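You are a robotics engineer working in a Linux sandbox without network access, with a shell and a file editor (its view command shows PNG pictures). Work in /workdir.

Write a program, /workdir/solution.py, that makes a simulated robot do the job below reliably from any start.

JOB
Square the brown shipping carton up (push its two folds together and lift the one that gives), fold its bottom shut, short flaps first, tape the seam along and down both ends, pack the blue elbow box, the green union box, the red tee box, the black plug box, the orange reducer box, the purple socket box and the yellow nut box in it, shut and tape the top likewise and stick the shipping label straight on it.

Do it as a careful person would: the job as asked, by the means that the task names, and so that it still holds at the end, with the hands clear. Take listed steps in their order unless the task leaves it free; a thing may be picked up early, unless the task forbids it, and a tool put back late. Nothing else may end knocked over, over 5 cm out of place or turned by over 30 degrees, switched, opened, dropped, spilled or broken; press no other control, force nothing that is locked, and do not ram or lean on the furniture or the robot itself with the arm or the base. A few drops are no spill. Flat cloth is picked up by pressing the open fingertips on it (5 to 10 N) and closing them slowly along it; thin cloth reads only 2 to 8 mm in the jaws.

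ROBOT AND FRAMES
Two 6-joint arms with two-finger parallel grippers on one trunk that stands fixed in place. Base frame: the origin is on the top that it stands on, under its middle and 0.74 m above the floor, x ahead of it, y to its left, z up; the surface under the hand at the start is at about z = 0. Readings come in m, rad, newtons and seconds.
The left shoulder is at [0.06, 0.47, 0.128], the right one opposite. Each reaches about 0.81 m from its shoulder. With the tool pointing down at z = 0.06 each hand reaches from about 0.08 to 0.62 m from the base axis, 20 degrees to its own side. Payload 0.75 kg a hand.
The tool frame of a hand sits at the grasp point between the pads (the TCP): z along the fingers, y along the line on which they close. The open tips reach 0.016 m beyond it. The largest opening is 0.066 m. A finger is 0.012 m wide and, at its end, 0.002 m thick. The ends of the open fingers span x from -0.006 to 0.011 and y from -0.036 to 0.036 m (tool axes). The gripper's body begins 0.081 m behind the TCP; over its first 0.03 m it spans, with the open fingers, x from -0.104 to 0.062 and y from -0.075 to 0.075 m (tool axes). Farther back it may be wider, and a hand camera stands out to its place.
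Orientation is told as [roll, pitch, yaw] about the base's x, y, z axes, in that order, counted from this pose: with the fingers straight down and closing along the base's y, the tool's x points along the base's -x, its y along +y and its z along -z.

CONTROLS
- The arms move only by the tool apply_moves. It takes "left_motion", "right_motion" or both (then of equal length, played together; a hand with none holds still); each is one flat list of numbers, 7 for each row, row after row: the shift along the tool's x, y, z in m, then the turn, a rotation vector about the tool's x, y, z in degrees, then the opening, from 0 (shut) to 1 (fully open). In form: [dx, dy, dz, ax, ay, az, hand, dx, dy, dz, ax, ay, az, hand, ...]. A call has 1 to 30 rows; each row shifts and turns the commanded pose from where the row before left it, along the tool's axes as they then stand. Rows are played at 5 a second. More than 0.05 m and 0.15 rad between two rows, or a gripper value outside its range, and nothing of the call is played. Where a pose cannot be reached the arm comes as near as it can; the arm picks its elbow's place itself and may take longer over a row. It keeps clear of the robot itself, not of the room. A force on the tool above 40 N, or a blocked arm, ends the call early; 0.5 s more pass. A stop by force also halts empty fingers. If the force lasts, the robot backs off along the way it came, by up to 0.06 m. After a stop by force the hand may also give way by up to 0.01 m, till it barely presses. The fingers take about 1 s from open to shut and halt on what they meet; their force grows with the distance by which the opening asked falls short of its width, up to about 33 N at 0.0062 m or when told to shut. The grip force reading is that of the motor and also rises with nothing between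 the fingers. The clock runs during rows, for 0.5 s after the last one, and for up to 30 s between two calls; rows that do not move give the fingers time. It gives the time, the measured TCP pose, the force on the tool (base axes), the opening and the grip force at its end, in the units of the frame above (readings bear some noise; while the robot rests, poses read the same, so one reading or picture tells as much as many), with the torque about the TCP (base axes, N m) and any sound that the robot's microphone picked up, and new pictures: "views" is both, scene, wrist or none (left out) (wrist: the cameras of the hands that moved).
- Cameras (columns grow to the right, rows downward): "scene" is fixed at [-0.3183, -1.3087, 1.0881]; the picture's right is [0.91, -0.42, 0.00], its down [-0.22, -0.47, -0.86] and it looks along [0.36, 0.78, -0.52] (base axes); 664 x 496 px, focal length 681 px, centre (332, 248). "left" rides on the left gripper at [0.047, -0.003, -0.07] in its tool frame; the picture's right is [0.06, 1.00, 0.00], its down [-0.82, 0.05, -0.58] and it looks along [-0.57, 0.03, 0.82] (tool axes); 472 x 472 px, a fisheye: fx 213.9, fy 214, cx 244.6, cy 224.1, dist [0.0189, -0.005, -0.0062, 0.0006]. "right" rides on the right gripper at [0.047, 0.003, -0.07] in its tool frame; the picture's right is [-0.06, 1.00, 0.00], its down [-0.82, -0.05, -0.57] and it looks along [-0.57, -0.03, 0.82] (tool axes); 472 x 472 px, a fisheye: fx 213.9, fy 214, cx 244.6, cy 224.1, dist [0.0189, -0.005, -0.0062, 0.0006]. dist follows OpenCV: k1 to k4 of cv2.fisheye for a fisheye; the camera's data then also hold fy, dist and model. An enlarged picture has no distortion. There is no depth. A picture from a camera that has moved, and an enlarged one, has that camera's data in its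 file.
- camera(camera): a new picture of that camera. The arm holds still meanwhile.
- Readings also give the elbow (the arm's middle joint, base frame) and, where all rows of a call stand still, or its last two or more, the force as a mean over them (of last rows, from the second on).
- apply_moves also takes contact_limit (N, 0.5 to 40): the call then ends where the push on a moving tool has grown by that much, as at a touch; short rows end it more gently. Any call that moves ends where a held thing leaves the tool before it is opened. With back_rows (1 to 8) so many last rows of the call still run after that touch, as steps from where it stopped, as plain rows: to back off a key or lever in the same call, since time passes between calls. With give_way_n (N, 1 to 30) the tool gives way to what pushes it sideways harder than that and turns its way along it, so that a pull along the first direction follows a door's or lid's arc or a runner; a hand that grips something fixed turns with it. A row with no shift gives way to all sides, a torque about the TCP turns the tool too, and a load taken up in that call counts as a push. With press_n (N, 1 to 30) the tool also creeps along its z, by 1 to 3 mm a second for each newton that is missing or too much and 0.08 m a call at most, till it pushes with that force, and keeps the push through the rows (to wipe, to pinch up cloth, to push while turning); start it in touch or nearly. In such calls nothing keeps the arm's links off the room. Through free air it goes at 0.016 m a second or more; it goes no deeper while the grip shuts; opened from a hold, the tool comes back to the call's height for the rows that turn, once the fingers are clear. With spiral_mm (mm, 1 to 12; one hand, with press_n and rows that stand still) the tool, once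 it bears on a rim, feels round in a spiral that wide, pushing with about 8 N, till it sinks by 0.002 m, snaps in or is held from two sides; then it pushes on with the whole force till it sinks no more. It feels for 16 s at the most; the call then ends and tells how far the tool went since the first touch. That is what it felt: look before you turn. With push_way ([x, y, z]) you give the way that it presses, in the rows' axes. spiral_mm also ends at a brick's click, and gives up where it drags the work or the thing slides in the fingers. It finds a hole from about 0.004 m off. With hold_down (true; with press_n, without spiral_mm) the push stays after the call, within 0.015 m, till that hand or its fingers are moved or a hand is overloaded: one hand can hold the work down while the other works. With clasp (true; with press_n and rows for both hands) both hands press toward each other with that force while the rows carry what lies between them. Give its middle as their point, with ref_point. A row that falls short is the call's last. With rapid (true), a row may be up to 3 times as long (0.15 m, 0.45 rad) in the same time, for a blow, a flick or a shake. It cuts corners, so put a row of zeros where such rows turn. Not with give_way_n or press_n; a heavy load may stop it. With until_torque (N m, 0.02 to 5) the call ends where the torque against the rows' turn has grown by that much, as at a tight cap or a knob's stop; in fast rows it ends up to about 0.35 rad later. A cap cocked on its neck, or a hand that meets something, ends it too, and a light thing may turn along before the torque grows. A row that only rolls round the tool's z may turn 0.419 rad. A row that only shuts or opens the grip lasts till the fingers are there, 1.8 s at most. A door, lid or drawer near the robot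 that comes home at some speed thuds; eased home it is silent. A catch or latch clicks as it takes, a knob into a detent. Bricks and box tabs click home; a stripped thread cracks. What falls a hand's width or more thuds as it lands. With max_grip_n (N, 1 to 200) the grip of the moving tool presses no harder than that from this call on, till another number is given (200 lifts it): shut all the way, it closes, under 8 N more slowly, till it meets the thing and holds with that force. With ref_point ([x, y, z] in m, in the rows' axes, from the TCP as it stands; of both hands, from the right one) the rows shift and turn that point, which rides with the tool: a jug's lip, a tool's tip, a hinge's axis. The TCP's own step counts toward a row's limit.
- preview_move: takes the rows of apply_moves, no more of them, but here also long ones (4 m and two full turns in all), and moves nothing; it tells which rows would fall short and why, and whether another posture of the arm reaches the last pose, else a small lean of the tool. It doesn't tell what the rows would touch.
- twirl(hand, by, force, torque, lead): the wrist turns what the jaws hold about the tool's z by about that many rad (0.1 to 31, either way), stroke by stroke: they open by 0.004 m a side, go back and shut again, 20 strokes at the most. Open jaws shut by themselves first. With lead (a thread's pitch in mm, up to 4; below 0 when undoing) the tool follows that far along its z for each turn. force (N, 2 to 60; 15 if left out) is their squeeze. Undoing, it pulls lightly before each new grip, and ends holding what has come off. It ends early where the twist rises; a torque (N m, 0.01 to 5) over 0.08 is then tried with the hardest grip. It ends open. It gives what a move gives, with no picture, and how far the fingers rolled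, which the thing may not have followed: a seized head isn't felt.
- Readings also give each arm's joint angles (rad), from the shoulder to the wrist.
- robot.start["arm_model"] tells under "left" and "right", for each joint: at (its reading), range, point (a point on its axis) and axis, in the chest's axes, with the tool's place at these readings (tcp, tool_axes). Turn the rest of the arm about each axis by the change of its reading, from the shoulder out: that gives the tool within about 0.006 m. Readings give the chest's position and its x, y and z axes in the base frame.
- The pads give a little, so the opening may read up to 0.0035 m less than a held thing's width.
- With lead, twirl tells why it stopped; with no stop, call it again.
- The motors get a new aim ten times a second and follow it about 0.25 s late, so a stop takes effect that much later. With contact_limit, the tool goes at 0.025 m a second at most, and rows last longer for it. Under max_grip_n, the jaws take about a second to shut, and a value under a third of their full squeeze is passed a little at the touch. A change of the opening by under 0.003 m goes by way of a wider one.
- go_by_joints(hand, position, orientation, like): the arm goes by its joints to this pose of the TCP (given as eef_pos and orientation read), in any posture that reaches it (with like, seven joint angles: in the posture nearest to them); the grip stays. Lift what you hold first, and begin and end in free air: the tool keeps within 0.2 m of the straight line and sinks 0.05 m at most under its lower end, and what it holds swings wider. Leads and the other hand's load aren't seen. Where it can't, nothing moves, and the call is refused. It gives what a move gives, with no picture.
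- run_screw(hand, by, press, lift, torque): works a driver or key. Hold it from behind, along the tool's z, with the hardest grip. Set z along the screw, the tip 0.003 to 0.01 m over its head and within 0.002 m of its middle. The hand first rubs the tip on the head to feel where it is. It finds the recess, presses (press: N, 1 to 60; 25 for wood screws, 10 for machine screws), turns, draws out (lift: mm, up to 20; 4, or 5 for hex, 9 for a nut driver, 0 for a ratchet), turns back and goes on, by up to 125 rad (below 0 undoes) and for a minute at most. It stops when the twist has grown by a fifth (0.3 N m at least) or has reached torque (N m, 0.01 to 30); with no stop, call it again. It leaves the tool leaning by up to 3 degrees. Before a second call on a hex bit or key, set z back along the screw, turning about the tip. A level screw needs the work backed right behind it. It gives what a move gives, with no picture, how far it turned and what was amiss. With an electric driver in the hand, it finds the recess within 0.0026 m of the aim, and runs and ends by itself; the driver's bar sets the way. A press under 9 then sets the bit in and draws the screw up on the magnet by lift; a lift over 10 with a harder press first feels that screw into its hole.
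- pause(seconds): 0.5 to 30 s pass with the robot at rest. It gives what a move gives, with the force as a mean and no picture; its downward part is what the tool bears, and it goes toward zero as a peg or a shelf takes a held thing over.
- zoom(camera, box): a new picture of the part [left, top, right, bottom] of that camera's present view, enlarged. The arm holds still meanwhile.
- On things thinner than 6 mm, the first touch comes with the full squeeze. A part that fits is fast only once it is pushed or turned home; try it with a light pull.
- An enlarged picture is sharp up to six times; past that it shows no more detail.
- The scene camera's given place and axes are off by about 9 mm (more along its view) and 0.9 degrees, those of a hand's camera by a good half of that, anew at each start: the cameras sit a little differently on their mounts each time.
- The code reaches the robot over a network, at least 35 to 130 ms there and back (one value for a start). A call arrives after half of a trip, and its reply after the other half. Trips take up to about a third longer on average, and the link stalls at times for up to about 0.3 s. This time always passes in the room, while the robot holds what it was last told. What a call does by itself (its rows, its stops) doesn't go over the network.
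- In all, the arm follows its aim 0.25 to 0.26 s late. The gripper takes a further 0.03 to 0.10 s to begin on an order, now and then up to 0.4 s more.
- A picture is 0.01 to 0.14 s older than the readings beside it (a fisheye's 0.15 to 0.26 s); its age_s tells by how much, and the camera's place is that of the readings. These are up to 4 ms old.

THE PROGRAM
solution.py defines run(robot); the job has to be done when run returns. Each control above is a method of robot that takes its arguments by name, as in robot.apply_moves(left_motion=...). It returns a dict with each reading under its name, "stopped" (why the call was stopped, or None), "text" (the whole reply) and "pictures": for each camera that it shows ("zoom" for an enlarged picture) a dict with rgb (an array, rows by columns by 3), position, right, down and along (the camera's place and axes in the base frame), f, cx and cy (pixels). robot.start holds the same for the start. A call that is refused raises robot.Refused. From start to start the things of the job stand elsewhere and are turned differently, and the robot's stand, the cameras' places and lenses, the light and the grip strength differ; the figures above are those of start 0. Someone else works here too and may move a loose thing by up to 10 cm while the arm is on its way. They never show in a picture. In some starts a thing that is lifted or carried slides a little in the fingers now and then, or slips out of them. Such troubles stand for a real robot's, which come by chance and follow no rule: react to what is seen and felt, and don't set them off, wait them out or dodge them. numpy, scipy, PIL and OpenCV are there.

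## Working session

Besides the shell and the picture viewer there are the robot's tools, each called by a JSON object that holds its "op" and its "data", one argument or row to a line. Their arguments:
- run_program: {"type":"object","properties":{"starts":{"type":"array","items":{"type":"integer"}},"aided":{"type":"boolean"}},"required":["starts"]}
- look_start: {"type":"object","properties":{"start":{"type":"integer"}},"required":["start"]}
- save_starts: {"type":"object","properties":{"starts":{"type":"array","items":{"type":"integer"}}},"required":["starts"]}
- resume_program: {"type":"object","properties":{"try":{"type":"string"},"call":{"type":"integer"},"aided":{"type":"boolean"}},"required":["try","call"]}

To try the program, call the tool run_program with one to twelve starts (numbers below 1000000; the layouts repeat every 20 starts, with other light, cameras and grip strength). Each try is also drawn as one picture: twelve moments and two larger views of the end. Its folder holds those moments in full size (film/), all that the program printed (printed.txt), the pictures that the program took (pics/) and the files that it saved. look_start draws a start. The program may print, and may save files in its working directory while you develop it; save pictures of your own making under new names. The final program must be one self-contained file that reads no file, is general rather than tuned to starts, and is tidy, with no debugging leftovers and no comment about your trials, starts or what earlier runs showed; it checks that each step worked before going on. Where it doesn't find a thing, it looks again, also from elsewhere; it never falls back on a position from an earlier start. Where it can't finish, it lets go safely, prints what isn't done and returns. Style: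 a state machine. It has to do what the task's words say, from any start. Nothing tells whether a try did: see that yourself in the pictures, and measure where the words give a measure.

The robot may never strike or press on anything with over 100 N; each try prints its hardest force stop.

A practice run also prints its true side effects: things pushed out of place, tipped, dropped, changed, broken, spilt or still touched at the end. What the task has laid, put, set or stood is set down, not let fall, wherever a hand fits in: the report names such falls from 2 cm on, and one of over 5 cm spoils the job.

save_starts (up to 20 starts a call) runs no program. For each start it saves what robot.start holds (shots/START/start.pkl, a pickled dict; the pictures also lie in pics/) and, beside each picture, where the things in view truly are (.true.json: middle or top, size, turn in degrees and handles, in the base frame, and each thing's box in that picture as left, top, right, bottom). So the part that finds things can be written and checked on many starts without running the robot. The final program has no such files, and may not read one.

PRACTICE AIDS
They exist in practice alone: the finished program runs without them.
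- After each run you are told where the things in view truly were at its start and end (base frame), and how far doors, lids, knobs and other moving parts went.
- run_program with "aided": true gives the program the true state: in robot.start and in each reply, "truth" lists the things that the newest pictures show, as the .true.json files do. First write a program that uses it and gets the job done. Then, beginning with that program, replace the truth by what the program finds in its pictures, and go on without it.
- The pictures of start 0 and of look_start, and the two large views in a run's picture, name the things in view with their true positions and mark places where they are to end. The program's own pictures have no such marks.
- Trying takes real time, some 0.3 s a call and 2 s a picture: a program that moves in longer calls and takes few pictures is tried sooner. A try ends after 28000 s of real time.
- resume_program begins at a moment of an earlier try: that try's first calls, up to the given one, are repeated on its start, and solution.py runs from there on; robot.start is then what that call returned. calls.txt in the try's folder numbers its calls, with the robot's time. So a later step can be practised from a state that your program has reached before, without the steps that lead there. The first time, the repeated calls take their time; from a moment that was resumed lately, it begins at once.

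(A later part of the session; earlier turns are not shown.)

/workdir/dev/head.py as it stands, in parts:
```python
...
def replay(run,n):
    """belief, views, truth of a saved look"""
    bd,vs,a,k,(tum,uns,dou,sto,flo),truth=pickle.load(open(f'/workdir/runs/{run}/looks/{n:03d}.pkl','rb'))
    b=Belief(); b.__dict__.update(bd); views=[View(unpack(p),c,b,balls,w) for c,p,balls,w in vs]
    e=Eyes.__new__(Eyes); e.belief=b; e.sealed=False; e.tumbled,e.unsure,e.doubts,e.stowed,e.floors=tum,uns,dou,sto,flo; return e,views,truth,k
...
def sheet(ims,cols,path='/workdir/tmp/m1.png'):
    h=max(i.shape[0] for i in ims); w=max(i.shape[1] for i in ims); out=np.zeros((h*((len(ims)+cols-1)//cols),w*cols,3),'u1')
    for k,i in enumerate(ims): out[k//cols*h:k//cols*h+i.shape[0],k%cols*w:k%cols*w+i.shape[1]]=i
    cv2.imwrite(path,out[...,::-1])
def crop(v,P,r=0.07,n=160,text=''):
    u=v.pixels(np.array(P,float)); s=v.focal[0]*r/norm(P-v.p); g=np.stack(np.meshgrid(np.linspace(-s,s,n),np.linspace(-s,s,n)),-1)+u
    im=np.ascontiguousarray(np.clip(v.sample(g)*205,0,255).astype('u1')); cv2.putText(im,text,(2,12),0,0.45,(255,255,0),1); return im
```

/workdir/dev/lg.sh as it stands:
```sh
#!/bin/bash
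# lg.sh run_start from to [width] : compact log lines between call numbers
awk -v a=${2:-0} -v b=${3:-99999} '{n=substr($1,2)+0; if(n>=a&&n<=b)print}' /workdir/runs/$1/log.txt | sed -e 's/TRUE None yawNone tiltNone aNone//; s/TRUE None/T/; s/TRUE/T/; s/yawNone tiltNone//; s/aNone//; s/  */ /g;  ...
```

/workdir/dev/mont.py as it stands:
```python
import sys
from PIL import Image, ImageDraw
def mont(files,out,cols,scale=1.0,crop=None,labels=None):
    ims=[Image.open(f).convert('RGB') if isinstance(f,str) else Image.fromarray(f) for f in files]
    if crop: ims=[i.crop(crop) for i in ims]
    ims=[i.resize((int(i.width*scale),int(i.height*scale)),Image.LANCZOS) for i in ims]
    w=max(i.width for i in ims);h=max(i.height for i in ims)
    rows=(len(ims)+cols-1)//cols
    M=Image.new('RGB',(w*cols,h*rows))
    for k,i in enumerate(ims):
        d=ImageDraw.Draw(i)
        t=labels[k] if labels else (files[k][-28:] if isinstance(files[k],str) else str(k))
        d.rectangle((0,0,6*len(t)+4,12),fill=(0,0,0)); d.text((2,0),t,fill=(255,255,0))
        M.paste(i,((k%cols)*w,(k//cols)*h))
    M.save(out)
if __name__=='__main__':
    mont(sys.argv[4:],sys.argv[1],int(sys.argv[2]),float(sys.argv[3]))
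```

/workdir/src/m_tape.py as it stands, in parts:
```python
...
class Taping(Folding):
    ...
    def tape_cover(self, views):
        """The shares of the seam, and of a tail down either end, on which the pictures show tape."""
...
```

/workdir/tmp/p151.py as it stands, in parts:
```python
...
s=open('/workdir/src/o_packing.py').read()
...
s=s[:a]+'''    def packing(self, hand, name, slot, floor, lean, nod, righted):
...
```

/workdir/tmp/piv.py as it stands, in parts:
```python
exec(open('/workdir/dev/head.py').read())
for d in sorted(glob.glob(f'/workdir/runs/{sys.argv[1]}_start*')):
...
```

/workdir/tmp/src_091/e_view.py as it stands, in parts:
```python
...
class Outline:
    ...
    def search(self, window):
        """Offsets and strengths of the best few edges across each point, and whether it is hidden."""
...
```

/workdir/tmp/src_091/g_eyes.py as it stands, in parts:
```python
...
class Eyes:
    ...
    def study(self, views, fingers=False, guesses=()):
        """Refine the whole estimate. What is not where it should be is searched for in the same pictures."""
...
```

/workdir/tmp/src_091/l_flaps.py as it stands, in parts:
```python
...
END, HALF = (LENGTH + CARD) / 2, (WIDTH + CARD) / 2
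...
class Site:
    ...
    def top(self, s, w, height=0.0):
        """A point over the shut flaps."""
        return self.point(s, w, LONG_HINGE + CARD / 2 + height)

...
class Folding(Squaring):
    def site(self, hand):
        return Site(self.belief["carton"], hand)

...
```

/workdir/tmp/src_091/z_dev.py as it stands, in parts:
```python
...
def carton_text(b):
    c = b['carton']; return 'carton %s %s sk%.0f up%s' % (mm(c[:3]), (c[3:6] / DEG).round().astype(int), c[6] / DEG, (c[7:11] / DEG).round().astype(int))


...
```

```bash
cd /workdir; python3 - <<'E'
import glob,re,collections
A=collections.Counter();Dn=collections.Counter();P=[]
for f in glob.glob('runs/08[0-9]*/log.txt')+glob.glob('runs/09*/log.txt'):
    prev=None
    for l in open(f):
        m=re.search(r' (above|down)  l\[([^\]]*)\]',l)
        if m:
            z=int(m.group(2).split()[2])
            if m.group(1)=='above': A[z]+=1; prev=z; continue
            if prev is not None: Dn[z]+=1; P.append((prev,z))
        prev=None
print(sorted(A.items())); print(sorted(Dn.items())); print([p for p in P if p[0]>6])
E
dev/lg.sh 091_start48 285 330 170 | head -50; dev/lg.sh 091_start43 272 292 170
```

```text
[(-7, 4), (-6, 4), (-5, 15), (-4, 27), (-3, 39), (-2, 28), (-1, 14), (0, 16), (1, 5), (2, 5), (3, 2), (4, 2), (5, 6), (6, 6), (7, 2), (8, 5), (9, 5), (10, 2), (11, 3), (12, 5), (13, 5), (14, 2), (21, 1)]
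[(-6, 8), (-5, 15), (-4, 24), (-3, 32), (-2, 28), (-1, 29), (0, 11), (1, 11), (2, 9), (3, 1), (4, 3), (5, 1), (7, 2), (8, 3), (9, 2), (11, 1), (14, 1)]
[(9, 1), (12, 4), (10, 1), (10, -3), (8, 8), (11, 14), (8, 8), (7, 1), (11, -1), (11, 11), (8, 7), (7, -1), (9, -3), (8, -2), (9, 4), (9, 9), (8, -3)]
#285 t571 leave r[-2 -1 0] w46 T [303 -3 127] yaw-37.0 tilt90 a87 bB90 fB90 lB90 rB90
#287 t571 look rs 0.3s car 140/160 gre 9/15 
#287 t571 carton [305 -3 127] [-38 0 0] sk90 up[87 89 89 89] | T [303 -3 127] yaw-37.0 tilt90 a87 bB90 fB90 lB90 rB90
#287 t571 ===== check_tape cpu 60 pics 106 real 772
#287 t571 go l 0.95 q[-1.5 -0.2 1.7 0.4 1.3 -0.9] r 0.67 q[0.4 0.6 0.7 0.7 1.9 -1.5]
#292 t577 look lrs 0.3s car 287/320 
#292 t577 carton [305 -3 127] [-37 0 0] sk89 up[87 89 89 89] | T [304 -3 127] yaw-37.0 tilt90 a87 bB90 fB90 lB90 rB90
#292 t577 cover [1. 1. 1.]
#292 t577 ===== turn_over cpu 60 pics 109 real 781
#292 t577 place ('fold', 'tape', 'pack') [0.31 0. -42. ] [0.97, 0.73, 0.76] 28.7s
#292 t577 go l 0.35 [0, -50, 52, -1, [0.31, 0.0, -42.0]] q[-1.1 -0.3 2.4 -1.6 0.3 0.6] r 0.99 [0, 0, 44, -1, [0.31, 0.0, -42.0]] q[0.5 0.9 0.6 0.8 2. -1.8]
#296 t610 look lrs 0.3s car 311/357 lea 9/13 
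#296 t610 carton [305 -3 127] [-37 0 0] sk89 up[87 89 89 88] | T [304 -3 127] yaw-37.0 tilt90 a87 lB90 rB90
#297 t613 meet l[-2 -1 -1] w66 r[0 -1 4] w66 T [304 -3 127] yaw-37.0 tilt90 a87 lB90 rB90
#298 t614 squeeze l[-9 -1 -3] w66 r[8 -8 1] w66 T [303 -7 127] yaw-36.0 tilt90 a87 lB90 rB90
#301 t633 carry l[-1 1 1] w66 r[-3 3 23] w66 T [279 -30 82] yaw-70.0 tilt3 a87 lB90
#302 t634 apply_moves STOP stopped in row 3 (right hand): the force on the tool passed its limit at 42 N ();  stopped in row 3 (right hand): the force on the tool passed 
#302 t634 TROUBLE follow:1331 < run:1700 < script_run:3574 < carry_carton:2934 < do_turn_over:3293 :: a move was stopped: stopped in row 3 (right hand): the force on the 
#302 t634 ===== recover cpu 90 pics 112 real 868
#303 t635 down l[2 0 8] w66 T [276 -31 78] yaw-70.0 tilt0 a87 bT2
#304 t637 down r[-1 -1 8] w66 T [276 -31 78] yaw-70.0 tilt0 a87 bT2 lB90
#304 t637 ===== turn_over cpu 90 pics 112 real 872
#304 t637 go l 0.95 q[-1.1 -0.2 1.8 0. 1. -0. ] r 0.94 q[1.1 -0.2 1.8 -0. 1. 0. ]
#310 t645 look lrs 3.4s UNSURE ['carton']
#310 t645 go l 0.98 q[-1.4 -0. 1.7 0.4 1.2 -1. ] r 0.98 q[1.4 -0. 1.6 -0.4 1.2 1. ]
#314 t651 look lrs 1.8s car 172/230 
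#314 t651 carton [301 -19 51] [-70 0 0] sk94 up[2 8 9 0] | T [276 -31 78] yaw-70.0 tilt0 a87 bB90 bT2 lB90 rB90
#314 t651 ===== splay cpu 96 pics 118 real 897
#314 t651 go l 0.96 [1, -19, 55, -85] q[-0.9 0.3 1.3 -0.4 1.1 -2.4] r 0.97 [1, -19, 55, -85] q[1. 0. 1.7 0.4 0.9 2.4]
#320 t664 look lrs 2.9s car 91/184 
#320 t664 carton [305 -21 50] [-70 0 0] sk93 up[2 11 8 13] | T [276 -31 78] yaw-70.0 tilt0 a87 bB90 bT2 lB90 rB90
#323 t664 look lrs 2.6s UNSURE ['carton']
#323 t664 go l 0.96 q[-1.1 -0.2 1.8 0. 1. -0. ] r 0.97 q[1.1 -0.3 1.9 -0. 1. 0. ]
#328 t678 look lrs 2.6s car 163/272 yel 11/18 UNSURE ['carton']
#328 t678 carton [302 -20 50] [-70 0 1] sk92 up[10 -9 7 13] | T [276 -31 78] yaw-70.0 tilt0 a87 bB90 bT2 rB90
#328 t678 go l 0.98 q[-1.5 0. 1.6 0.4 1.2 -1. ] r 0.98 q[1.4 -0.1 1.7 -0.4 1.2 1. ]
#273 t572 look rs 0.2s car 48/63 
#273 t572 carton [307 -70 126] [-41 0 0] sk88 up[90 89 90 89] | T [301 -68 127] yaw-40.0 tilt90 a88 bB87 fB87 lB90 rB90
#273 t572 ===== check_tape cpu 49 pics 98 real 748
#273 t572 go l 0.96 q[-1.5 -0. 1.5 0.4 1.3 -0.8] r 0.80 q[0.4 0.3 1. 0.5 1.9 -1.5]
#278 t577 look lrs 0.3s car 290/323 fee 108/159 lea 20/30 
#278 t577 carton [306 -71 127] [-41 0 0] sk88 up[89 89 88 89] | T [300 -68 127] yaw-40.0 tilt90 a88 bB87 fB87 lB90 rB90
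#278 t577 cover [1. 1. 1.]
#278 t577 ===== turn_over cpu 49 pics 101 real 756
#278 t577 place ('fold', 'tape', 'pack') [0.31 -0.02 -42. ] [0.85, 0.79, 0.76] 13.9s
#278 t577 go l 0.38 [1, -50, 52, -1, [0.31, -0.02, -42.0]] q[-1.2 -0.1 2.2 1.5 -0.3 0.7] r 0.70 [1, 20, 44, -1, [0.31, -0.02, -42.0]] q[0.4 0.5 1.4 -2.3 -1.6 -2.3]
#283 t602 look lrs 0.3s car 289/314 fee 92/139 
#283 t602 carton [306 -71 127] [-41 0 0] sk88 up[89 89 88 89] | T [300 -68 127] yaw-40.0 tilt90 a88 lB90 rB90
#284 t604 meet l[-2 1 1] w66 r[0 0 -1] w66 T [300 -68 127] yaw-40.0 tilt90 a88 lB90 rB90
#285 t606 squeeze l[-11 1 -4] w66 r[9 -9 0] w66 T [301 -72 127] yaw-39.0 tilt90 a88 lB90 rB90
#288 t624 apply_moves STOP stopped in row 22 (right hand): the force on the tool passed its limit at 40 N ();  stopped in row 22 (right hand): the force on the tool passe
#288 t624 TROUBLE follow:1331 < run:1700 < script_run:3574 < carry_carton:2933 < do_turn_over:3293 :: a move was stopped: stopped in row 22 (right hand): the force on the
#288 t624 ===== recover cpu 64 pics 104 real 822
#289 t626 carry l[3 -2 4] w66 T [312 -38 125] yaw-59.0 tilt91 a88 bB87 fB87 lB90 rB90
#290 t627 carry r[-2 -3 10] w66 T [308 -42 126] yaw-56.0 tilt90 a88 bB87 fB87 lB90 rB90
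#290 t627 ===== turn_over cpu 64 pics 104 real 825
#290 t627 go l 0.93 q[-1.1 -0.1 1.8 -0. 1. 0. ] r 0.93 q[1.1 -0.2 1.9 -0. 1. 0. ]
```

```bash
cd /workdir; dev/lg.sh 091_start43 290 330 170 | grep -v "look\|carton \["| head -24; grep -h " go l .*, -\?1, \[0\.\|  carry \|  squeeze " runs/091_start4[0245]/log.txt runs/091_start49/log.txt runs/091_start5[89]/log.txt runs/084*/log.txt | sed 's/TRUE//; s/  */ /g; s/\[ /[/g' | cut -c1-150 | head -60; awk '$1>=298&&$1<=302' runs/091_start48/ft.txt | cut -c1-200; python3 dev/mont.py tmp/m1.png 3 0.9 runs/091_start48/looks/296_s.jpg runs/091_start48/looks/310_s.jpg runs/091_start48/looks/314_l.jpg
```

```text
#290 t627 carry r[-2 -3 10] w66 T [308 -42 126] yaw-56.0 tilt90 a88 bB87 fB87 lB90 rB90
#290 t627 ===== turn_over cpu 64 pics 104 real 825
#290 t627 go l 0.93 q[-1.1 -0.1 1.8 -0. 1. 0. ] r 0.93 q[1.1 -0.2 1.9 -0. 1. 0. ]
#295 t634 place ('fold', 'tape', 'pack') [0.31 -0.02 -46. ] [0.78, 0.73, 0.76] 5.4s
#295 t634 go l 0.70 [1, -50, 44, 1, [0.31, -0.02, -46.0]] q[-0.8 -0.1 2.3 -1.6 0.7 -2.2] r 0.96 [1, 0, 44, 1, [0.31, -0.02, -46.0]] q[0.4 0.4 1.5 0.8 1.5 1.3]
#301 t651 meet l[-1 -1 0] w66 r[0 -1 0] w66 T [308 -42 126] yaw-56.0 tilt90 a88 lB90 rB90
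#302 t652 squeeze l[-6 2 -1] w66 r[9 -12 1] w66 T [311 -47 126] yaw-55.0 tilt90 a88 lB90 rB90
#305 t670 carry l[-4 3 -4] w66 r[11 -10 -4] w66 T [300 -28 117] yaw-49.0 tilt88 a88 lB90 rB90
#306 t672 down l[-6 0 3] w64 r[11 -9 6] w66 T [299 -31 56] yaw-49.0 tilt87 a88 lB90 rB90
#307 t675 leave l[0 0 -2] w66 r[1 -2 0] w66 T [296 -28 56] yaw-49.0 tilt87 a88 lB90 rB90
#307 t675 go l 0.95 q[-1.1 -0.1 1.8 -0. 1. 0. ] r 0.94 q[1.1 -0.2 1.9 -0. 1. 0. ]
#311 t679 ===== turn_over cpu 73 pics 113 real 894
#311 t679 ===== splay cpu 73 pics 113 real 894
#311 t679 go l 0.99 [0, -19, 55, -85] q[-1. 0.2 1.4 -0.2 0.9 0.3] r 0.97 [0, -19, 55, -85] q[0.9 0.1 1.5 0.6 1.2 -1.2]
#317 t687 meet l[1 0 0] w0 r[3 -1 2] w0 T [296 -28 56] yaw-49.0 tilt88 a88 bT5
#318 t691 bend l[-2 -4 5] w0 r[3 2 5] w0 T [292 -32 56] yaw-51.0 tilt93 a88 bB87 bT-72 fB87 fT-88
#320 t704 leave l[2 2 0] w0 r[1 -1 0] w0 T [291 -32 56] yaw-50.0 tilt93 a88 bT-43 fT-53
#324 t709 ===== pack cpu 74 pics 119 real 932
#324 t709 go l 0.72 ['blue', [0.1, -0.04, -0.0], 1, 150, 55] q[-1. -0.1 2.4 -0.3 1.5 -0.4]
#329 t716 down l[1 1 2] w18 T yaw-50.0 tilt93 a88 lB90
#330 t719 l[-2 1 2] w18 T yaw-50.0 tilt93 a88 lB90
#257 t492 squeeze l[-6 1 2] w66 r[5 -4 1] w64 [278 -16 126] yaw-29.0 tilt90 a90 lB87 rB87
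#258 t494 carry l[-5 2 -1] w66 r[5 -4 -2] w64 [348 2 133] yaw-43.0 tilt94 a90 lB87 rB87
#315 t606 go l 0.70 [0, -50, 44, 1, [0.33, 0.0, -38.0]] q[-0.9 -0.3 2.4 1.4 -0.4 -2.1] r 0.87 [1, 20, 44, 1, [0.33, 0.0, -38.0]] q[0.4 0.7 0.9 0.8 1.6
#321 t624 squeeze l[-4 2 2] w65 r[8 -12 1] w66 [350 -5 126] yaw-43.0 tilt90 a90 lB90 rB90
#324 t642 carry l[-6 1 -2] w66 r[9 -10 -3] w66 [322 -11 120] yaw-40.0 tilt90 a90 lB90 rB90
#267 t529 squeeze l[-5 1 -3] w66 r[3 -7 1] w66 [302 -8 127] yaw-35.0 tilt90 a90 lB87 rB87
#268 t531 carry l[-4 1 -3] w66 r[4 -7 -2] w66 [306 2 132] yaw-42.0 tilt91 a90 lB87 rB87
#328 t654 go l 0.70 [1, -50, 44, -1, [0.31, 0.0, -42.0]] q[-1.1 -0.3 2.5 1.2 -0.3 1.1] r 0.64 [0, 0, 44, -1, [0.31, 0.0, -42.0]] q[0.5 0.7 0.9 0.8 1.8
#335 t673 squeeze l[-6 1 -1] w66 r[7 -10 -1] w66 [308 -3 126] yaw-41.0 tilt90 a90 lB90 rB90
#338 t690 carry l[-6 1 -3] w66 r[7 -12 -3] w65 [307 1 115] yaw-43.0 tilt86 a90 lB90 rB90
#580 t1100 squeeze l[-3 3 1] w65 r[2 -4 -1] w66 [305 4 52] yaw-43.0 tilt90 a90 bT52 lB90 lT87 rT87
#581 t1101 carry l[-5 3 -2] w66 r[2 -5 -1] w65 [319 -2 52] yaw-39.0 tilt90 a90 bT52 fT52 lB90 lT87 rT87
#262 t554 go l 0.17 [0, -50, 52, -1, [0.31, -0.04, -50.0]] q[-1.2 -0.2 2.3 -1.7 0.2 0.7] r 0.99 [0, 0, 44, -1, [0.31, -0.04, -50.0]] q[0.5 0.8 0.7 0.8
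#268 t591 squeeze l[-11 -1 -3] w66 r[8 -8 -1] w66 [313 -51 127] yaw-35.0 tilt90 a87 lB90 rB90
#271 t609 carry l[-7 -1 -4] w66 r[7 -13 -4] w66 [289 -62 137] yaw-53.0 tilt116 a87 lB90 rB90
#226 t402 squeeze l[-7 -2 0] w66 r[8 -8 0] w66 [328 -22 126] yaw-31.0 tilt90 a87 lB34 rB32
#227 t404 carry l[-2 -1 -2] w66 r[8 -9 -4] w66 [319 -28 132] yaw-39.0 tilt90 a82 lB34 rB32
#338 t624 go l 0.19 [0, -35, 44, -1, [0.35, 0.0, -42.0]] q[-1.4 -0.1 2.2 1.1 0.3 -2.1] r 0.72 [0, 20, 44, -1, [0.35, 0.0, -42.0]] q[0.4 0.7 0.8 0.8 1.
#344 t660 squeeze l[-8 -1 -2] w66 r[11 -9 1] w66 [320 -42 126] yaw-30.0 tilt90 a87 lB90 rB90
#347 t678 carry l[-4 -1 -4] w66 r[14 -14 -4] w66 [342 -9 113] yaw-45.0 tilt89 a88 lB90 rB90
#601 t1073 squeeze l[-1 3 -1] w66 r[8 -9 1] w64 [356 -2 56] yaw-48.0 tilt91 a88 fT53 lB90 lT89 rT89
#602 t1075 carry l[0 2 -5] w66 r[8 -9 -3] w64 [330 -16 56] yaw-48.0 tilt93 a88 bT51 lB90 lT89 rT89
#275 t554 go l 0.49 [0, -50, 44, 1, [0.33, -0.02, -46.0]] q[-1.1 -0.2 2.4 0.9 -0.2 -1.8] r 0.62 [1, 20, 44, 1, [0.33, -0.02, -46.0]] q[0.4 0.7 1. 0.8 
#281 t569 squeeze l[-6 0 1] w66 r[13 -12 -1] w66 [328 -35 126] yaw-37.0 tilt90 a87 lB90 rB90
#284 t586 carry l[-5 1 -6] w66 r[13 -14 -2] w66 [314 -34 116] yaw-50.0 tilt89 a88 lB90 rB90
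#251 t485 squeeze l[-6 1 0] w66 r[7 -4 -1] w64 [296 -15 127] yaw-30.0 tilt90 a90 lB87 rB87
#252 t487 carry l[-5 -2 -2] w66 r[9 -8 -5] w64 [327 -2 132] yaw-42.0 tilt91 a90 lB87 rB87
#309 t607 go l 0.70 [1, -50, 44, -1, [0.31, 0.0, -38.0]] q[-1. -0.3 2.5 1.2 -0.4 1.1] r 0.55 [0, 0, 44, -1, [0.31, 0.0, -38.0]] q[0.5 0.8 0.6 0.8 1.9 
#316 t631 squeeze l[-6 1 0] w65 r[12 -12 -2] w66 [328 -5 126] yaw-42.0 tilt90 a90 lB90 rB90
#319 t649 carry l[-6 1 -3] w66 r[13 -11 -4] w66 [308 -3 117] yaw-39.0 tilt89 a90 lB90 rB90
#260 t513 go l 0.70 [1, -50, 44, -1, [0.31, -0.02, -46.0]] q[-1. -0.2 2.4 1.3 -0.4 1.1] r 0.97 [0, 0, 44, -1, [0.31, -0.02, -46.0]] q[0.4 0.5 1.2 0.7 
#266 t529 squeeze l[-6 1 -1] w66 r[10 -12 0] w66 [318 -53 126] yaw-46.0 tilt90 a88 lB90 rB90
#269 t547 carry l[-5 2 -5] w66 r[11 -12 -6] w66 [308 -24 113] yaw-50.0 tilt87 a88 lB90 rB90
#216 t391 squeeze l[-4 -2 -2] w66 r[6 -4 -1] w66 [307 6 126] yaw-32.0 tilt90 a88 lB40 rB36
#217 t392 carry l[-2 -1 -4] w66 r[6 -6 -3] w66 [304 12 133] yaw-40.0 tilt94 a84 lB40 rB36
#337 t635 go l 0.44 [0, -35, 44, -1, [0.35, 0.0, -46.0]] q[-1.4 -0.3 2.4 1.1 0.3 -2.1] r 0.88 [0, 20, 44, -1, [0.35, 0.0, -46.0]] q[0.5 0.7 0.9 0.8 1.
#343 t645 squeeze l[-7 -3 -1] w66 r[10 -7 1] w66 [299 -3 126] yaw-33.0 tilt90 a87 lB90 rB90
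#346 t664 carry l[-2 1 -6] w66 r[12 -11 -4] w66 [343 -14 112] yaw-49.0 tilt89 a88 lB90 rB90
#299 t554 go l 0.70 [1, -50, 44, -1, [0.33, 0.04, -42.0]] q[-1. -0.2 2.4 1. -0.3 1.2] r 0.64 [0, 20, 44, -1, [0.33, 0.04, -42.0]] q[0.4 0.7 1. 0.8 1.6
#305 t594 squeeze l[-6 -4 1] w65 r[15 -13 0] w66 [347 -26 126] yaw-36.0 tilt90 a87 lB90 rB90
#308 t612 carry l[-2 -3 -2] w66 r[15 -15 -2] w66 [328 28 124] yaw-45.0 tilt89 a88 lB90 rB90
#186 t339 squeeze l[4 5 -1] w66 r[4 -4 -6] w66 [337 176 78] yaw-90.0 tilt0 a85 
#187 t341 carry l[1 3 0] w66 r[1 1 -3] w66 [328 107 92] yaw-99.0 tilt7 a67 
#266 t486 squeeze l[-5 2 -2] w66 r[4 -5 1] w64 [312 -88 126] yaw-37.0 tilt90 a89 lB88 rB88
#267 t488 carry l[-1 1 -3] w66 r[6 -7 -2] w63 [310 -22 138] yaw-53.0 tilt89 a89 lB88 rB88
#345 t649 go l 0.62 [0, -50, 44, -1, [0.33, -0.04, -62.0]] q[-0.8 -0.2 2.4 -1.6 0.6 1. ] r 0.98 [0, 0, 44, -1, [0.33, -0.04, -62.0]] q[0.4 0.4 1.3 0.8
#351 t685 squeeze l[-4 2 -1] w66 r[9 -12 0] w66 [310 -28 126] yaw-52.0 tilt90 a90 lB90 rB90
#354 t701 carry l[-2 3 -4] w66 r[8 -13 -6] w66 [340 -40 112] yaw-61.0 tilt86 a90 lB90 rB90
#258 t508 go l 0.70 [0, -50, 44, 1, [0.33, -0.02, -46.0]] q[-1. -0.2 2.4 1.2 -0.4 -2.1] r 0.97 [1, 0, 44, 1, [0.33, -0.02, -46.0]] q[0.4 0.7 0.9 0.8 1
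#264 t521 squeeze l[-6 1 -1] w66 r[9 -10 0] w66 [326 -42 126] yaw-42.0 tilt90 a87 lB90 rB90
#267 t539 carry l[-5 1 -3] w66 r[9 -12 -4] w66 [328 -27 118] yaw-50.0 tilt88 a88 lB90 rB90
#276 t547 go l 0.38 [1, -50, 52, -1, [0.35, 0.0, -46.0]] q[-1.1 -0.2 2.3 1.5 -0.3 0.7] r 0.70 [1, 20, 44, -1, [0.35, 0.0, -46.0]] q[0.4 0.7 0.9 -2.3 -
#283 t589 squeeze l[-7 2 -3] w66 r[9 -8 1] w66 [330 -33 127] yaw-35.0 tilt90 a87 lB90 rB90
#286 t608 carry l[-5 3 -3] w66 r[9 -8 0] w66 [352 -5 104] yaw-49.0 tilt72 a87 lB90 rB90
#255 t514 go l 0.06 [0, -50, 52, -1, [0.33, 0.02, -46.0]] q[-1.1 -0.2 2.4 -1.7 0.2 0.7] r 0.47 [0, 20, 44, -1, [0.33, 0.02, -46.0]] q[0.5 0.7 0.8 0.8 
#261 t552 squeeze l[-8 1 -4] w66 r[10 -7 0] w66 [326 -20 127] yaw-32.0 tilt90 a87 lB90 rB90
#264 t570 carry l[-5 1 -1] w66 r[9 -8 -2] w66 [304 1 116] yaw-50.0 tilt136 a88 lB90 rB90
#500 t954 squeeze l[-1 5 -7] w66 r[3 -7 0] w64 [316 -7 52] yaw-70.0 tilt90 a88 lB90 lT89 rB90 rT89
#501 t956 carry l[-4 2 -6] w66 r[7 -9 -4] w64 [323 -9 52] yaw-57.0 tilt90 a88 lB90 lT89 rB90 rT89
#263 t507 go l 0.70 [1, -50, 44, -1, [0.33, -0.02, -46.0]] q[-1. -0.2 2.4 1.2 -0.4 1.1] r 0.82 [1, 20, 44, -1, [0.33, -0.02, -46.0]] q[0.4 0.5 1.3 -2.
298 0 0.0 -1.072 -0.045 2.388 -2.046 0.377 1.216 1.0 1.0 -1.0 1.0 1.0 -1.0 -14.4 13.6 2.2 0.29 -0.07 0.23
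298 1 0.0 0.571 0.761 0.922 0.759 1.738 -1.962 1.0 -1.0 1.0 1.0 -1.0 1.0 25.5 6.4 1.5 -0.04 0.25 0.41
299 0 0.0 -0.71 0.023 2.265 -2.133 0.983 1.237 -0.36 0.59 0.91 -1.0 0.87 -1.0 -0.6 20.0 4.9 1.11 -0.09 0.6
299 1 0.0 0.339 0.037 2.224 1.798 1.379 -2.044 -1.0 1.0 -0.71 0.65 1.0 1.0 -2.7 -13.8 6.0 -0.45 -0.38 -0.7
300 0 0.0 -0.75 0.026 2.278 -2.159 0.983 -1.358 -1.0 -1.0 1.0 -1.0 -1.0 -1.0 5.8 -6.5 -3.3 0.27 0.03 0.27
300 1 0.0 0.372 0.059 2.241 1.785 1.388 0.574 0.13 -0.12 1.0 1.0 0.84 1.0 8.8 1.1 -1.7 0.16 -0.06 0.3
301 0 0.0 -0.967 -0.105 2.353 -1.674 0.468 -2.213 -1.0 -1.0 1.0 -1.0 -1.0 1.0 8.2 -6.5 -0.8 -0.19 0.14 -0.32
301 1 0.0 0.571 0.654 0.991 0.815 1.702 1.253 1.0 1.0 -1.0 -1.0 1.0 -1.0 -13.0 -8.2 14.4 -0.33 0.28 -0.3
302 0 0.0 -0.979 -0.084 2.372 -1.778 0.494 -2.098 0.05 1.0 1.0 -1.0 1.0 1.0 -0.1 1.7 -2.9 -0.39 0.25 -0.28
302 1 0.0 0.569 0.646 1.019 0.843 1.681 1.25 0.51 1.0 1.0 -0.46 -1.0 -1.0 -11.2 -8.1 -2.2 0.15 -0.11 -0.29
```

View /workdir/tmp/m1.png

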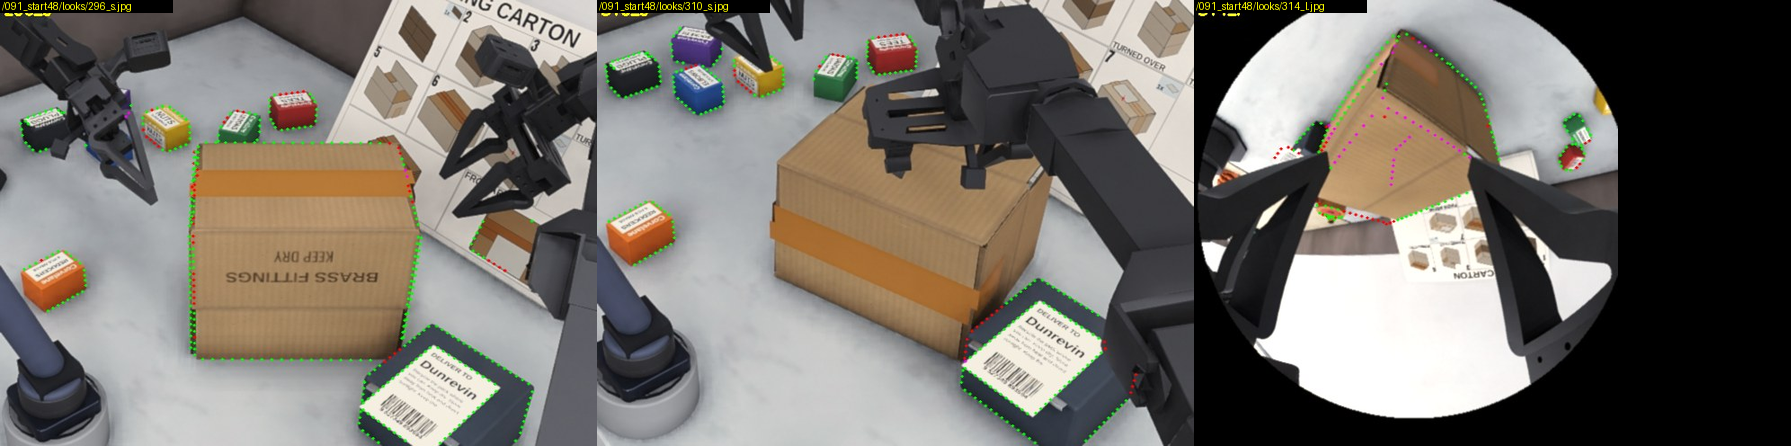

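```bash
cd /workdir; dev/lg.sh 091_start51 120 200 190 | grep -v "carton \[.*zzz" | head -60; dev/lg.sh 091_start45 622 660 150 | grep -v "heard\|carton \[" | sed 's/ T \[.*yaw/ yaw/'; ls runs/091_start45/looks | grep "^66[0-9]\|^65[0-9]"
```

```text
#123 t203 look lrs 0.3s car 323/335 
#123 t203 carton [273 40 6] [-100 90 0] sk2 up[0 0 0 0] | T [274 38 6] yaw-100.0 tilt0 a2 
#123 t203 flat place [0.273 0.04 -99.895] [0.273 0.04 -99.895]
#123 t203 ===== square cpu 21 pics 50 real 285
#123 t203 go l 0.97 [False] q[-0.4 -0. 2.2 -0.8 0.9 0.3] r 0.82 [True] q[0.9 -0.2 2.4 -2.4 -0.4 0.5]
#128 t210 look lrs 0.3s car 288/294 
#128 t210 carton [273 40 6] [-100 90 0] sk2 up[0 0 0 0] | T [274 38 6] yaw-100.0 tilt0 a2 
#129 t213 down l[-1 0 2] w0 r[-1 -1 3] w0 T [274 38 6] yaw-100.0 tilt0 a2 
#130 t214 l[-1 0 2] w0 r[-1 -1 2] w0 T [274 38 6] yaw-100.0 tilt0 a2 
#131 t216 meet r[0 0 0] w0 T [275 44 6] yaw-100.0 tilt0 a2 
#132 t218 push r[0 -6 -5] w0 T [277 50 6] yaw-100.0 tilt0 a2 
#133 t220 lift r[-1 -4 -5] w0 T [278 54 27] yaw-100.0 tilt0 a18 
#135 t220 look rs 1.7s car 158/166 blu 5/8 
#135 t220 carton [276 54 31] [-100 90 0] sk18 up[0 0 0 0] | T [278 55 28] yaw-100.0 tilt0 a18 
#136 t226 raise r[3 1 9] w0 T [288 98 74] yaw-100.0 tilt0 a70 
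#137 t227 brace r[3 1 10] w0 T [289 111 78] yaw-100.0 tilt1 a80 
#138 t232 over l[1 2 -1] w0 T [282 74 160] yaw-100.0 tilt49 a131 
#139 t233 farther l[4 7 -6] w0 T [281 66 165] yaw-100.0 tilt54 a135 
#141 t240 back l[1 6 0] w0 T [289 113 79] yaw-100.0 tilt1 a82 
#142 t241 away r[-1 2 -2] w0 T [284 96 74] yaw-100.0 tilt0 a68 
#143 t243 brace r[0 3 11] w0 T [287 112 78] yaw-100.0 tilt0 a81 
#144 t248 over l[0 2 0] w0 T [281 74 159] yaw-100.0 tilt48 a131 
#145 t250 farther l[4 7 -1] w0 T [282 66 166] yaw-101.0 tilt55 a135 
#147 t286 back l[2 5 0] w0 T [290 112 78] yaw-100.0 tilt0 a82 
#148 t287 away r[1 1 -2] w0 T [286 94 74] yaw-100.0 tilt0 a69 
#151 t287 look lrs 2.2s car 155/178 yel 7/11 
#151 t287 carton [284 92 78] [-100 90 0] sk68 up[0 0 1 0] | T [286 94 74] yaw-100.0 tilt0 a69 
#152 t291 brace r[1 1 10] w0 T [289 110 78] yaw-100.0 tilt0 a82 
#153 t296 over l[1 2 0] w0 T [282 74 158] yaw-100.0 tilt48 a131 
#154 t298 farther l[5 7 -1] w0 T [282 65 166] yaw-101.0 tilt55 a135 
#156 t304 back l[1 6 0] w0 T [290 112 78] yaw-100.0 tilt0 a81 
#157 t306 away r[1 0 0] w0 T [287 97 74] yaw-100.0 tilt0 a70 
#158 t308 leave l[-1 2 0] w0 r[1 0 0] w0 T [287 98 74] yaw-100.0 tilt0 a70 
#158 t308 go l 0.88 q[-1. -0.2 1.6 0. 1.5 0. ] r 0.93 q[1.2 0.1 1.4 -0. 1.1 0. ]
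#163 t315 look lrs 2.7s car 292/320 
#163 t315 carton [286 100 73] [-100 90 -1] sk69 up[0 -1 0 1] | T [287 98 74] yaw-100.0 tilt0 a70 
#163 t315 TROUBLE square:2394 < do_square:3243 :: the carton did not stay square
#163 t315 ===== recover cpu 29 pics 61 real 437
#164 t320 l[-2 1 1] w66 T [287 98 74] yaw-100.0 tilt0 a70 
#164 t320 ===== square cpu 29 pics 61 real 440
#164 t320 go l 0.76 q[-0.8 -0.1 1.5 -0.1 1.6 0.6] r 0.88 q[1.2 0.6 0.5 -0. 1.8 -0. ]
#168 t322 look lrs 0.5s car 298/316 
#168 t322 carton [286 100 73] [-100 90 -1] sk69 up[0 0 0 1] | T [287 98 74] yaw-100.0 tilt0 a70 
#168 t322 TROUBLE choose:1254 < prepare:1840 < square:2370 < do_square:3243 :: the right arm has no way to do this
#168 t322 ===== recover cpu 30 pics 64 real 446
#169 t324 l[1 1 1] w66 T [287 98 74] yaw-100.0 tilt0 a70 
#169 t324 ===== square cpu 30 pics 64 real 447
#169 t324 go l 0.77 q[-0.8 -0.1 1.5 -0.1 1.6 0.6] r 0.90 q[1.2 0.6 0.5 -0. 1.8 -0. ]
#173 t325 look lrs 0.5s car 302/318 gre 22/32 
#173 t325 carton [286 100 73] [-100 90 -1] sk69 up[0 0 0 1] | T [287 98 74] yaw-100.0 tilt0 a70 
#173 t325 TROUBLE choose:1254 < prepare:1840 < square:2370 < do_square:3243 :: the right arm has no way to do this
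#173 t325 ===== recover cpu 30 pics 67 real 454
#174 t328 l[-1 1 1] w66 T [287 98 74] yaw-100.0 tilt0 a70 
#174 t328 ===== square cpu 30 pics 67 real 456
#174 t328 go l 0.77 q[-0.8 -0.1 1.5 -0.1 1.6 0.6] r 0.90 q[1.2 0.6 0.5 -0. 1.8 -0. ]
#178 t329 look lrs 0.4s car 301/317 
#178 t329 carton [286 100 73] [-100 90 -1] sk69 up[0 0 0 1] | T [287 98 74] yaw-100.0 tilt0 a70 
#178 t329 TROUBLE choose:1254 < prepare:1840 < square:2370 < do_square:3243 :: the right arm has no way to do this
#178 t329 ===== recover cpu 31 pics 70 real 463
#179 t331 l[0 1 1] w66 T [287 98 74] yaw-100.0 tilt0 a70 
#624 t1116 look rls 0.3s car 273/296 gun 100/161[,9,-4,0] 
#625 t1120 hold roller[166 21 73] rot[3 -1 2] l[3 -2 12] w40 yaw-48.0 tilt93 a88 bT89 fT90 lT90 rT90
#626 t1122 lower roller[135 3 -49] rot[0 -13 3] r[1 1 -7] w22 yaw-48.0 tilt93 a88 bT89 fT90 lT90 rT90
#627 t1123 touch roller[126 4 -48] rot[0 -15 1] r[6 -2 -6] w22 yaw-48.0 tilt93 a88 bT89 fT90 lT90 rT90
#628 t1125 stick roller[127 9 -44] rot[2 -15 0] r[7 -5 -4] w22 yaw-48.0 tilt92 a88 bT89 fT90 lT90 rT90
#629 t1127 climb roller[108 19 21] rot[5 -5 2] r[1 0 -2] w21 yaw-48.0 tilt92 a88 bT89 fT90 lT90 rT90
#631 t1127 look rs 0.2s car 76/86 gun 84/118[,9,-4,-1] 
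#632 t1130 edge roller[67 5 12] rot[1 2 0] r[1 -2 10] w21 yaw-48.0 tilt92 a88 bT90 fT90 lT90 rT90
#633 t1133 aside roller[62 2 12] rot[1 2 -1] l[2 -1 0] w0 T yaw-48.0 tilt91 a88 bT90 fT90 lT90 rT90
#634 t1138 along roller[-96 0 12] rot[1 3 0] r[2 -3 11] w21 T yaw-48.0 tilt91 a88 bT90 fT90 lT90 rT90
#635 t1140 anchor roller[-98 0 13] rot[1 3 -1] l[5 -2 16] w0 T yaw-48.0 tilt88 bT90 fB88 fT90 lT90 rT90
#636 t1144 over roller[-126 -2 6] rot[-1 -18 -1] r[3 -2 6] w21 T yaw-48.0 tilt88 bT90 fB88 fT90 lT90 rT90
#637 t1147 tilt roller[-161 -8 -8] rot[-3 -34 1] r[1 1 -9] w21 T yaw-48.0 tilt88 bT90 fB88 fT90 lT90 rT90
#638 t1148 meet roller[-134 -9 -16] rot[-3 -51 0] r[2 0 -10] w21 T yaw-48.0 tilt88 bT90 fB88 fT90 lT90 rT90
#639 t1150 down roller[-131 -8 -40] rot[-2 -54 3] r[-7 1 -8] w23 T yaw-48.0 tilt88 bT90 fB88 fT90 lT90 rT90
#640 t1152 off roller[-150 -4 -32] rot[-2 -43 1] r[2 0 -5] w23 T yaw-48.0 tilt88 bT90 fB88 fT90 lT90 rT90
#641 t1156 tear roller[-134 5 83] rot[1 -2 1] r[1 1 -9] w22 T yaw-48.0 tilt88 bT90 fB88 fT90 lT90 rT90
#642 t1156 snap tear T yaw-48.0 tilt88 bT90 fB88 fT90 lT90 rT90
#643 t1158 leave roller[-78 8 95] rot[3 2 0] l[1 0 0] w0 r[0 1 -8] w22 T yaw-48.0 tilt92 a88 bT90 fT90 lT90 rT90
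#643 t1158 ===== return_gun cpu 123 pics 247 real 1588
#643 t1158 go r 0.62 [18, 0, -90] q[-0.3 0.4 1.9 0.5 1.9 2.1]
#648 t1175 found gun [56 -19 -18] [0. -179. 15.]
#648 t1175 look rs 1.1s car 51/59 gun 59/87[10,-4,4] 
#650 t1175 found gun [56 -20 -17] [-0. -179. 14.]
#650 t1175 look rs 1.0s car 54/59 gun 62/89[11,-4,5] 
#651 t1183 down r[0 -1 3] w22 T yaw-48.0 tilt92 a88 bT90 fT90 lT90 rT90
#652 t1184 open r[0 -1 1] w46 T yaw-48.0 tilt92 a88 bT90 fT90 lT90 rT90
#653 t1186 leave r[-1 0 1] w46 T yaw-48.0 tilt92 a88 bT90 fT90 lT90 rT90
#655 t1186 look rs 0.1s car 31/35 
#655 t1186 ===== check_tape cpu 126 pics 253 real 1624
#655 t1186 go l 0.95 q[-1.3 -0.2 1.9 0.3 1. -0.6] r 0.92 q[0.5 0.7 0.6 0.5 1.9 -1.7]
650.pkl
650_r.jpg
650_s.jpg
655.pkl
655_r.jpg
655_s.jpg
661.pkl
661_l.jpg
661_r.jpg
661_s.jpg
665.pkl
665_l.jpg
665_r.jpg
665_s.jpg
668.pkl
668_r.jpg
668_s.jpg
```

```bash
cd /workdir; cat > tmp/cv.py <<'E'
exec(open('/workdir/dev/head.py').read())
ims=[]
for a in sys.argv[1:]:
    run,n=a.split(':'); e,views,t,k=replay(run,int(n)); e.sealed=True; e.study(views); b=e.belief
    class T(Taping):
        def __init__(s): s.belief=b
    j=T(); print(a,j.tape_cover(views),carton_text(b)); S=j.site('left')
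    for v,end in zip(views,(-1,1,1)):
        im=crop(v,S.top(end*END,0,-0.02),0.09,400,a+v.camera)
        ims.append(im)
sheet(ims,3)
E
python3 tmp/cv.py 091_start45:661 091_start45:$(grep -m3 "  cover" runs/091_start45/log.txt | tail -1 | cut -c2-4) 091_start49:$(grep -m2 "  cover" runs/091_start49/log.txt | tail -1 | cut -c2-4)
```

```text
091_start45:661 [np.float64(0.9523809523809523), np.float64(0.5714285714285714), np.float64(1.0)] carton [336 -18  55] [-48   2   0] sk93 up[91 89 90 89]
091_start45:717 [np.float64(0.9523809523809523), np.float64(0.5714285714285714), np.float64(1.0)] carton [336 -19  55] [-48   2   0] sk93 up[91 89 91 89]
091_start49:554 [np.float64(0.9523809523809523), np.float64(0.5714285714285714), np.float64(1.0)] carton [325 -31  54] [-53   0   0] sk92 up[87 90 92 89]
```

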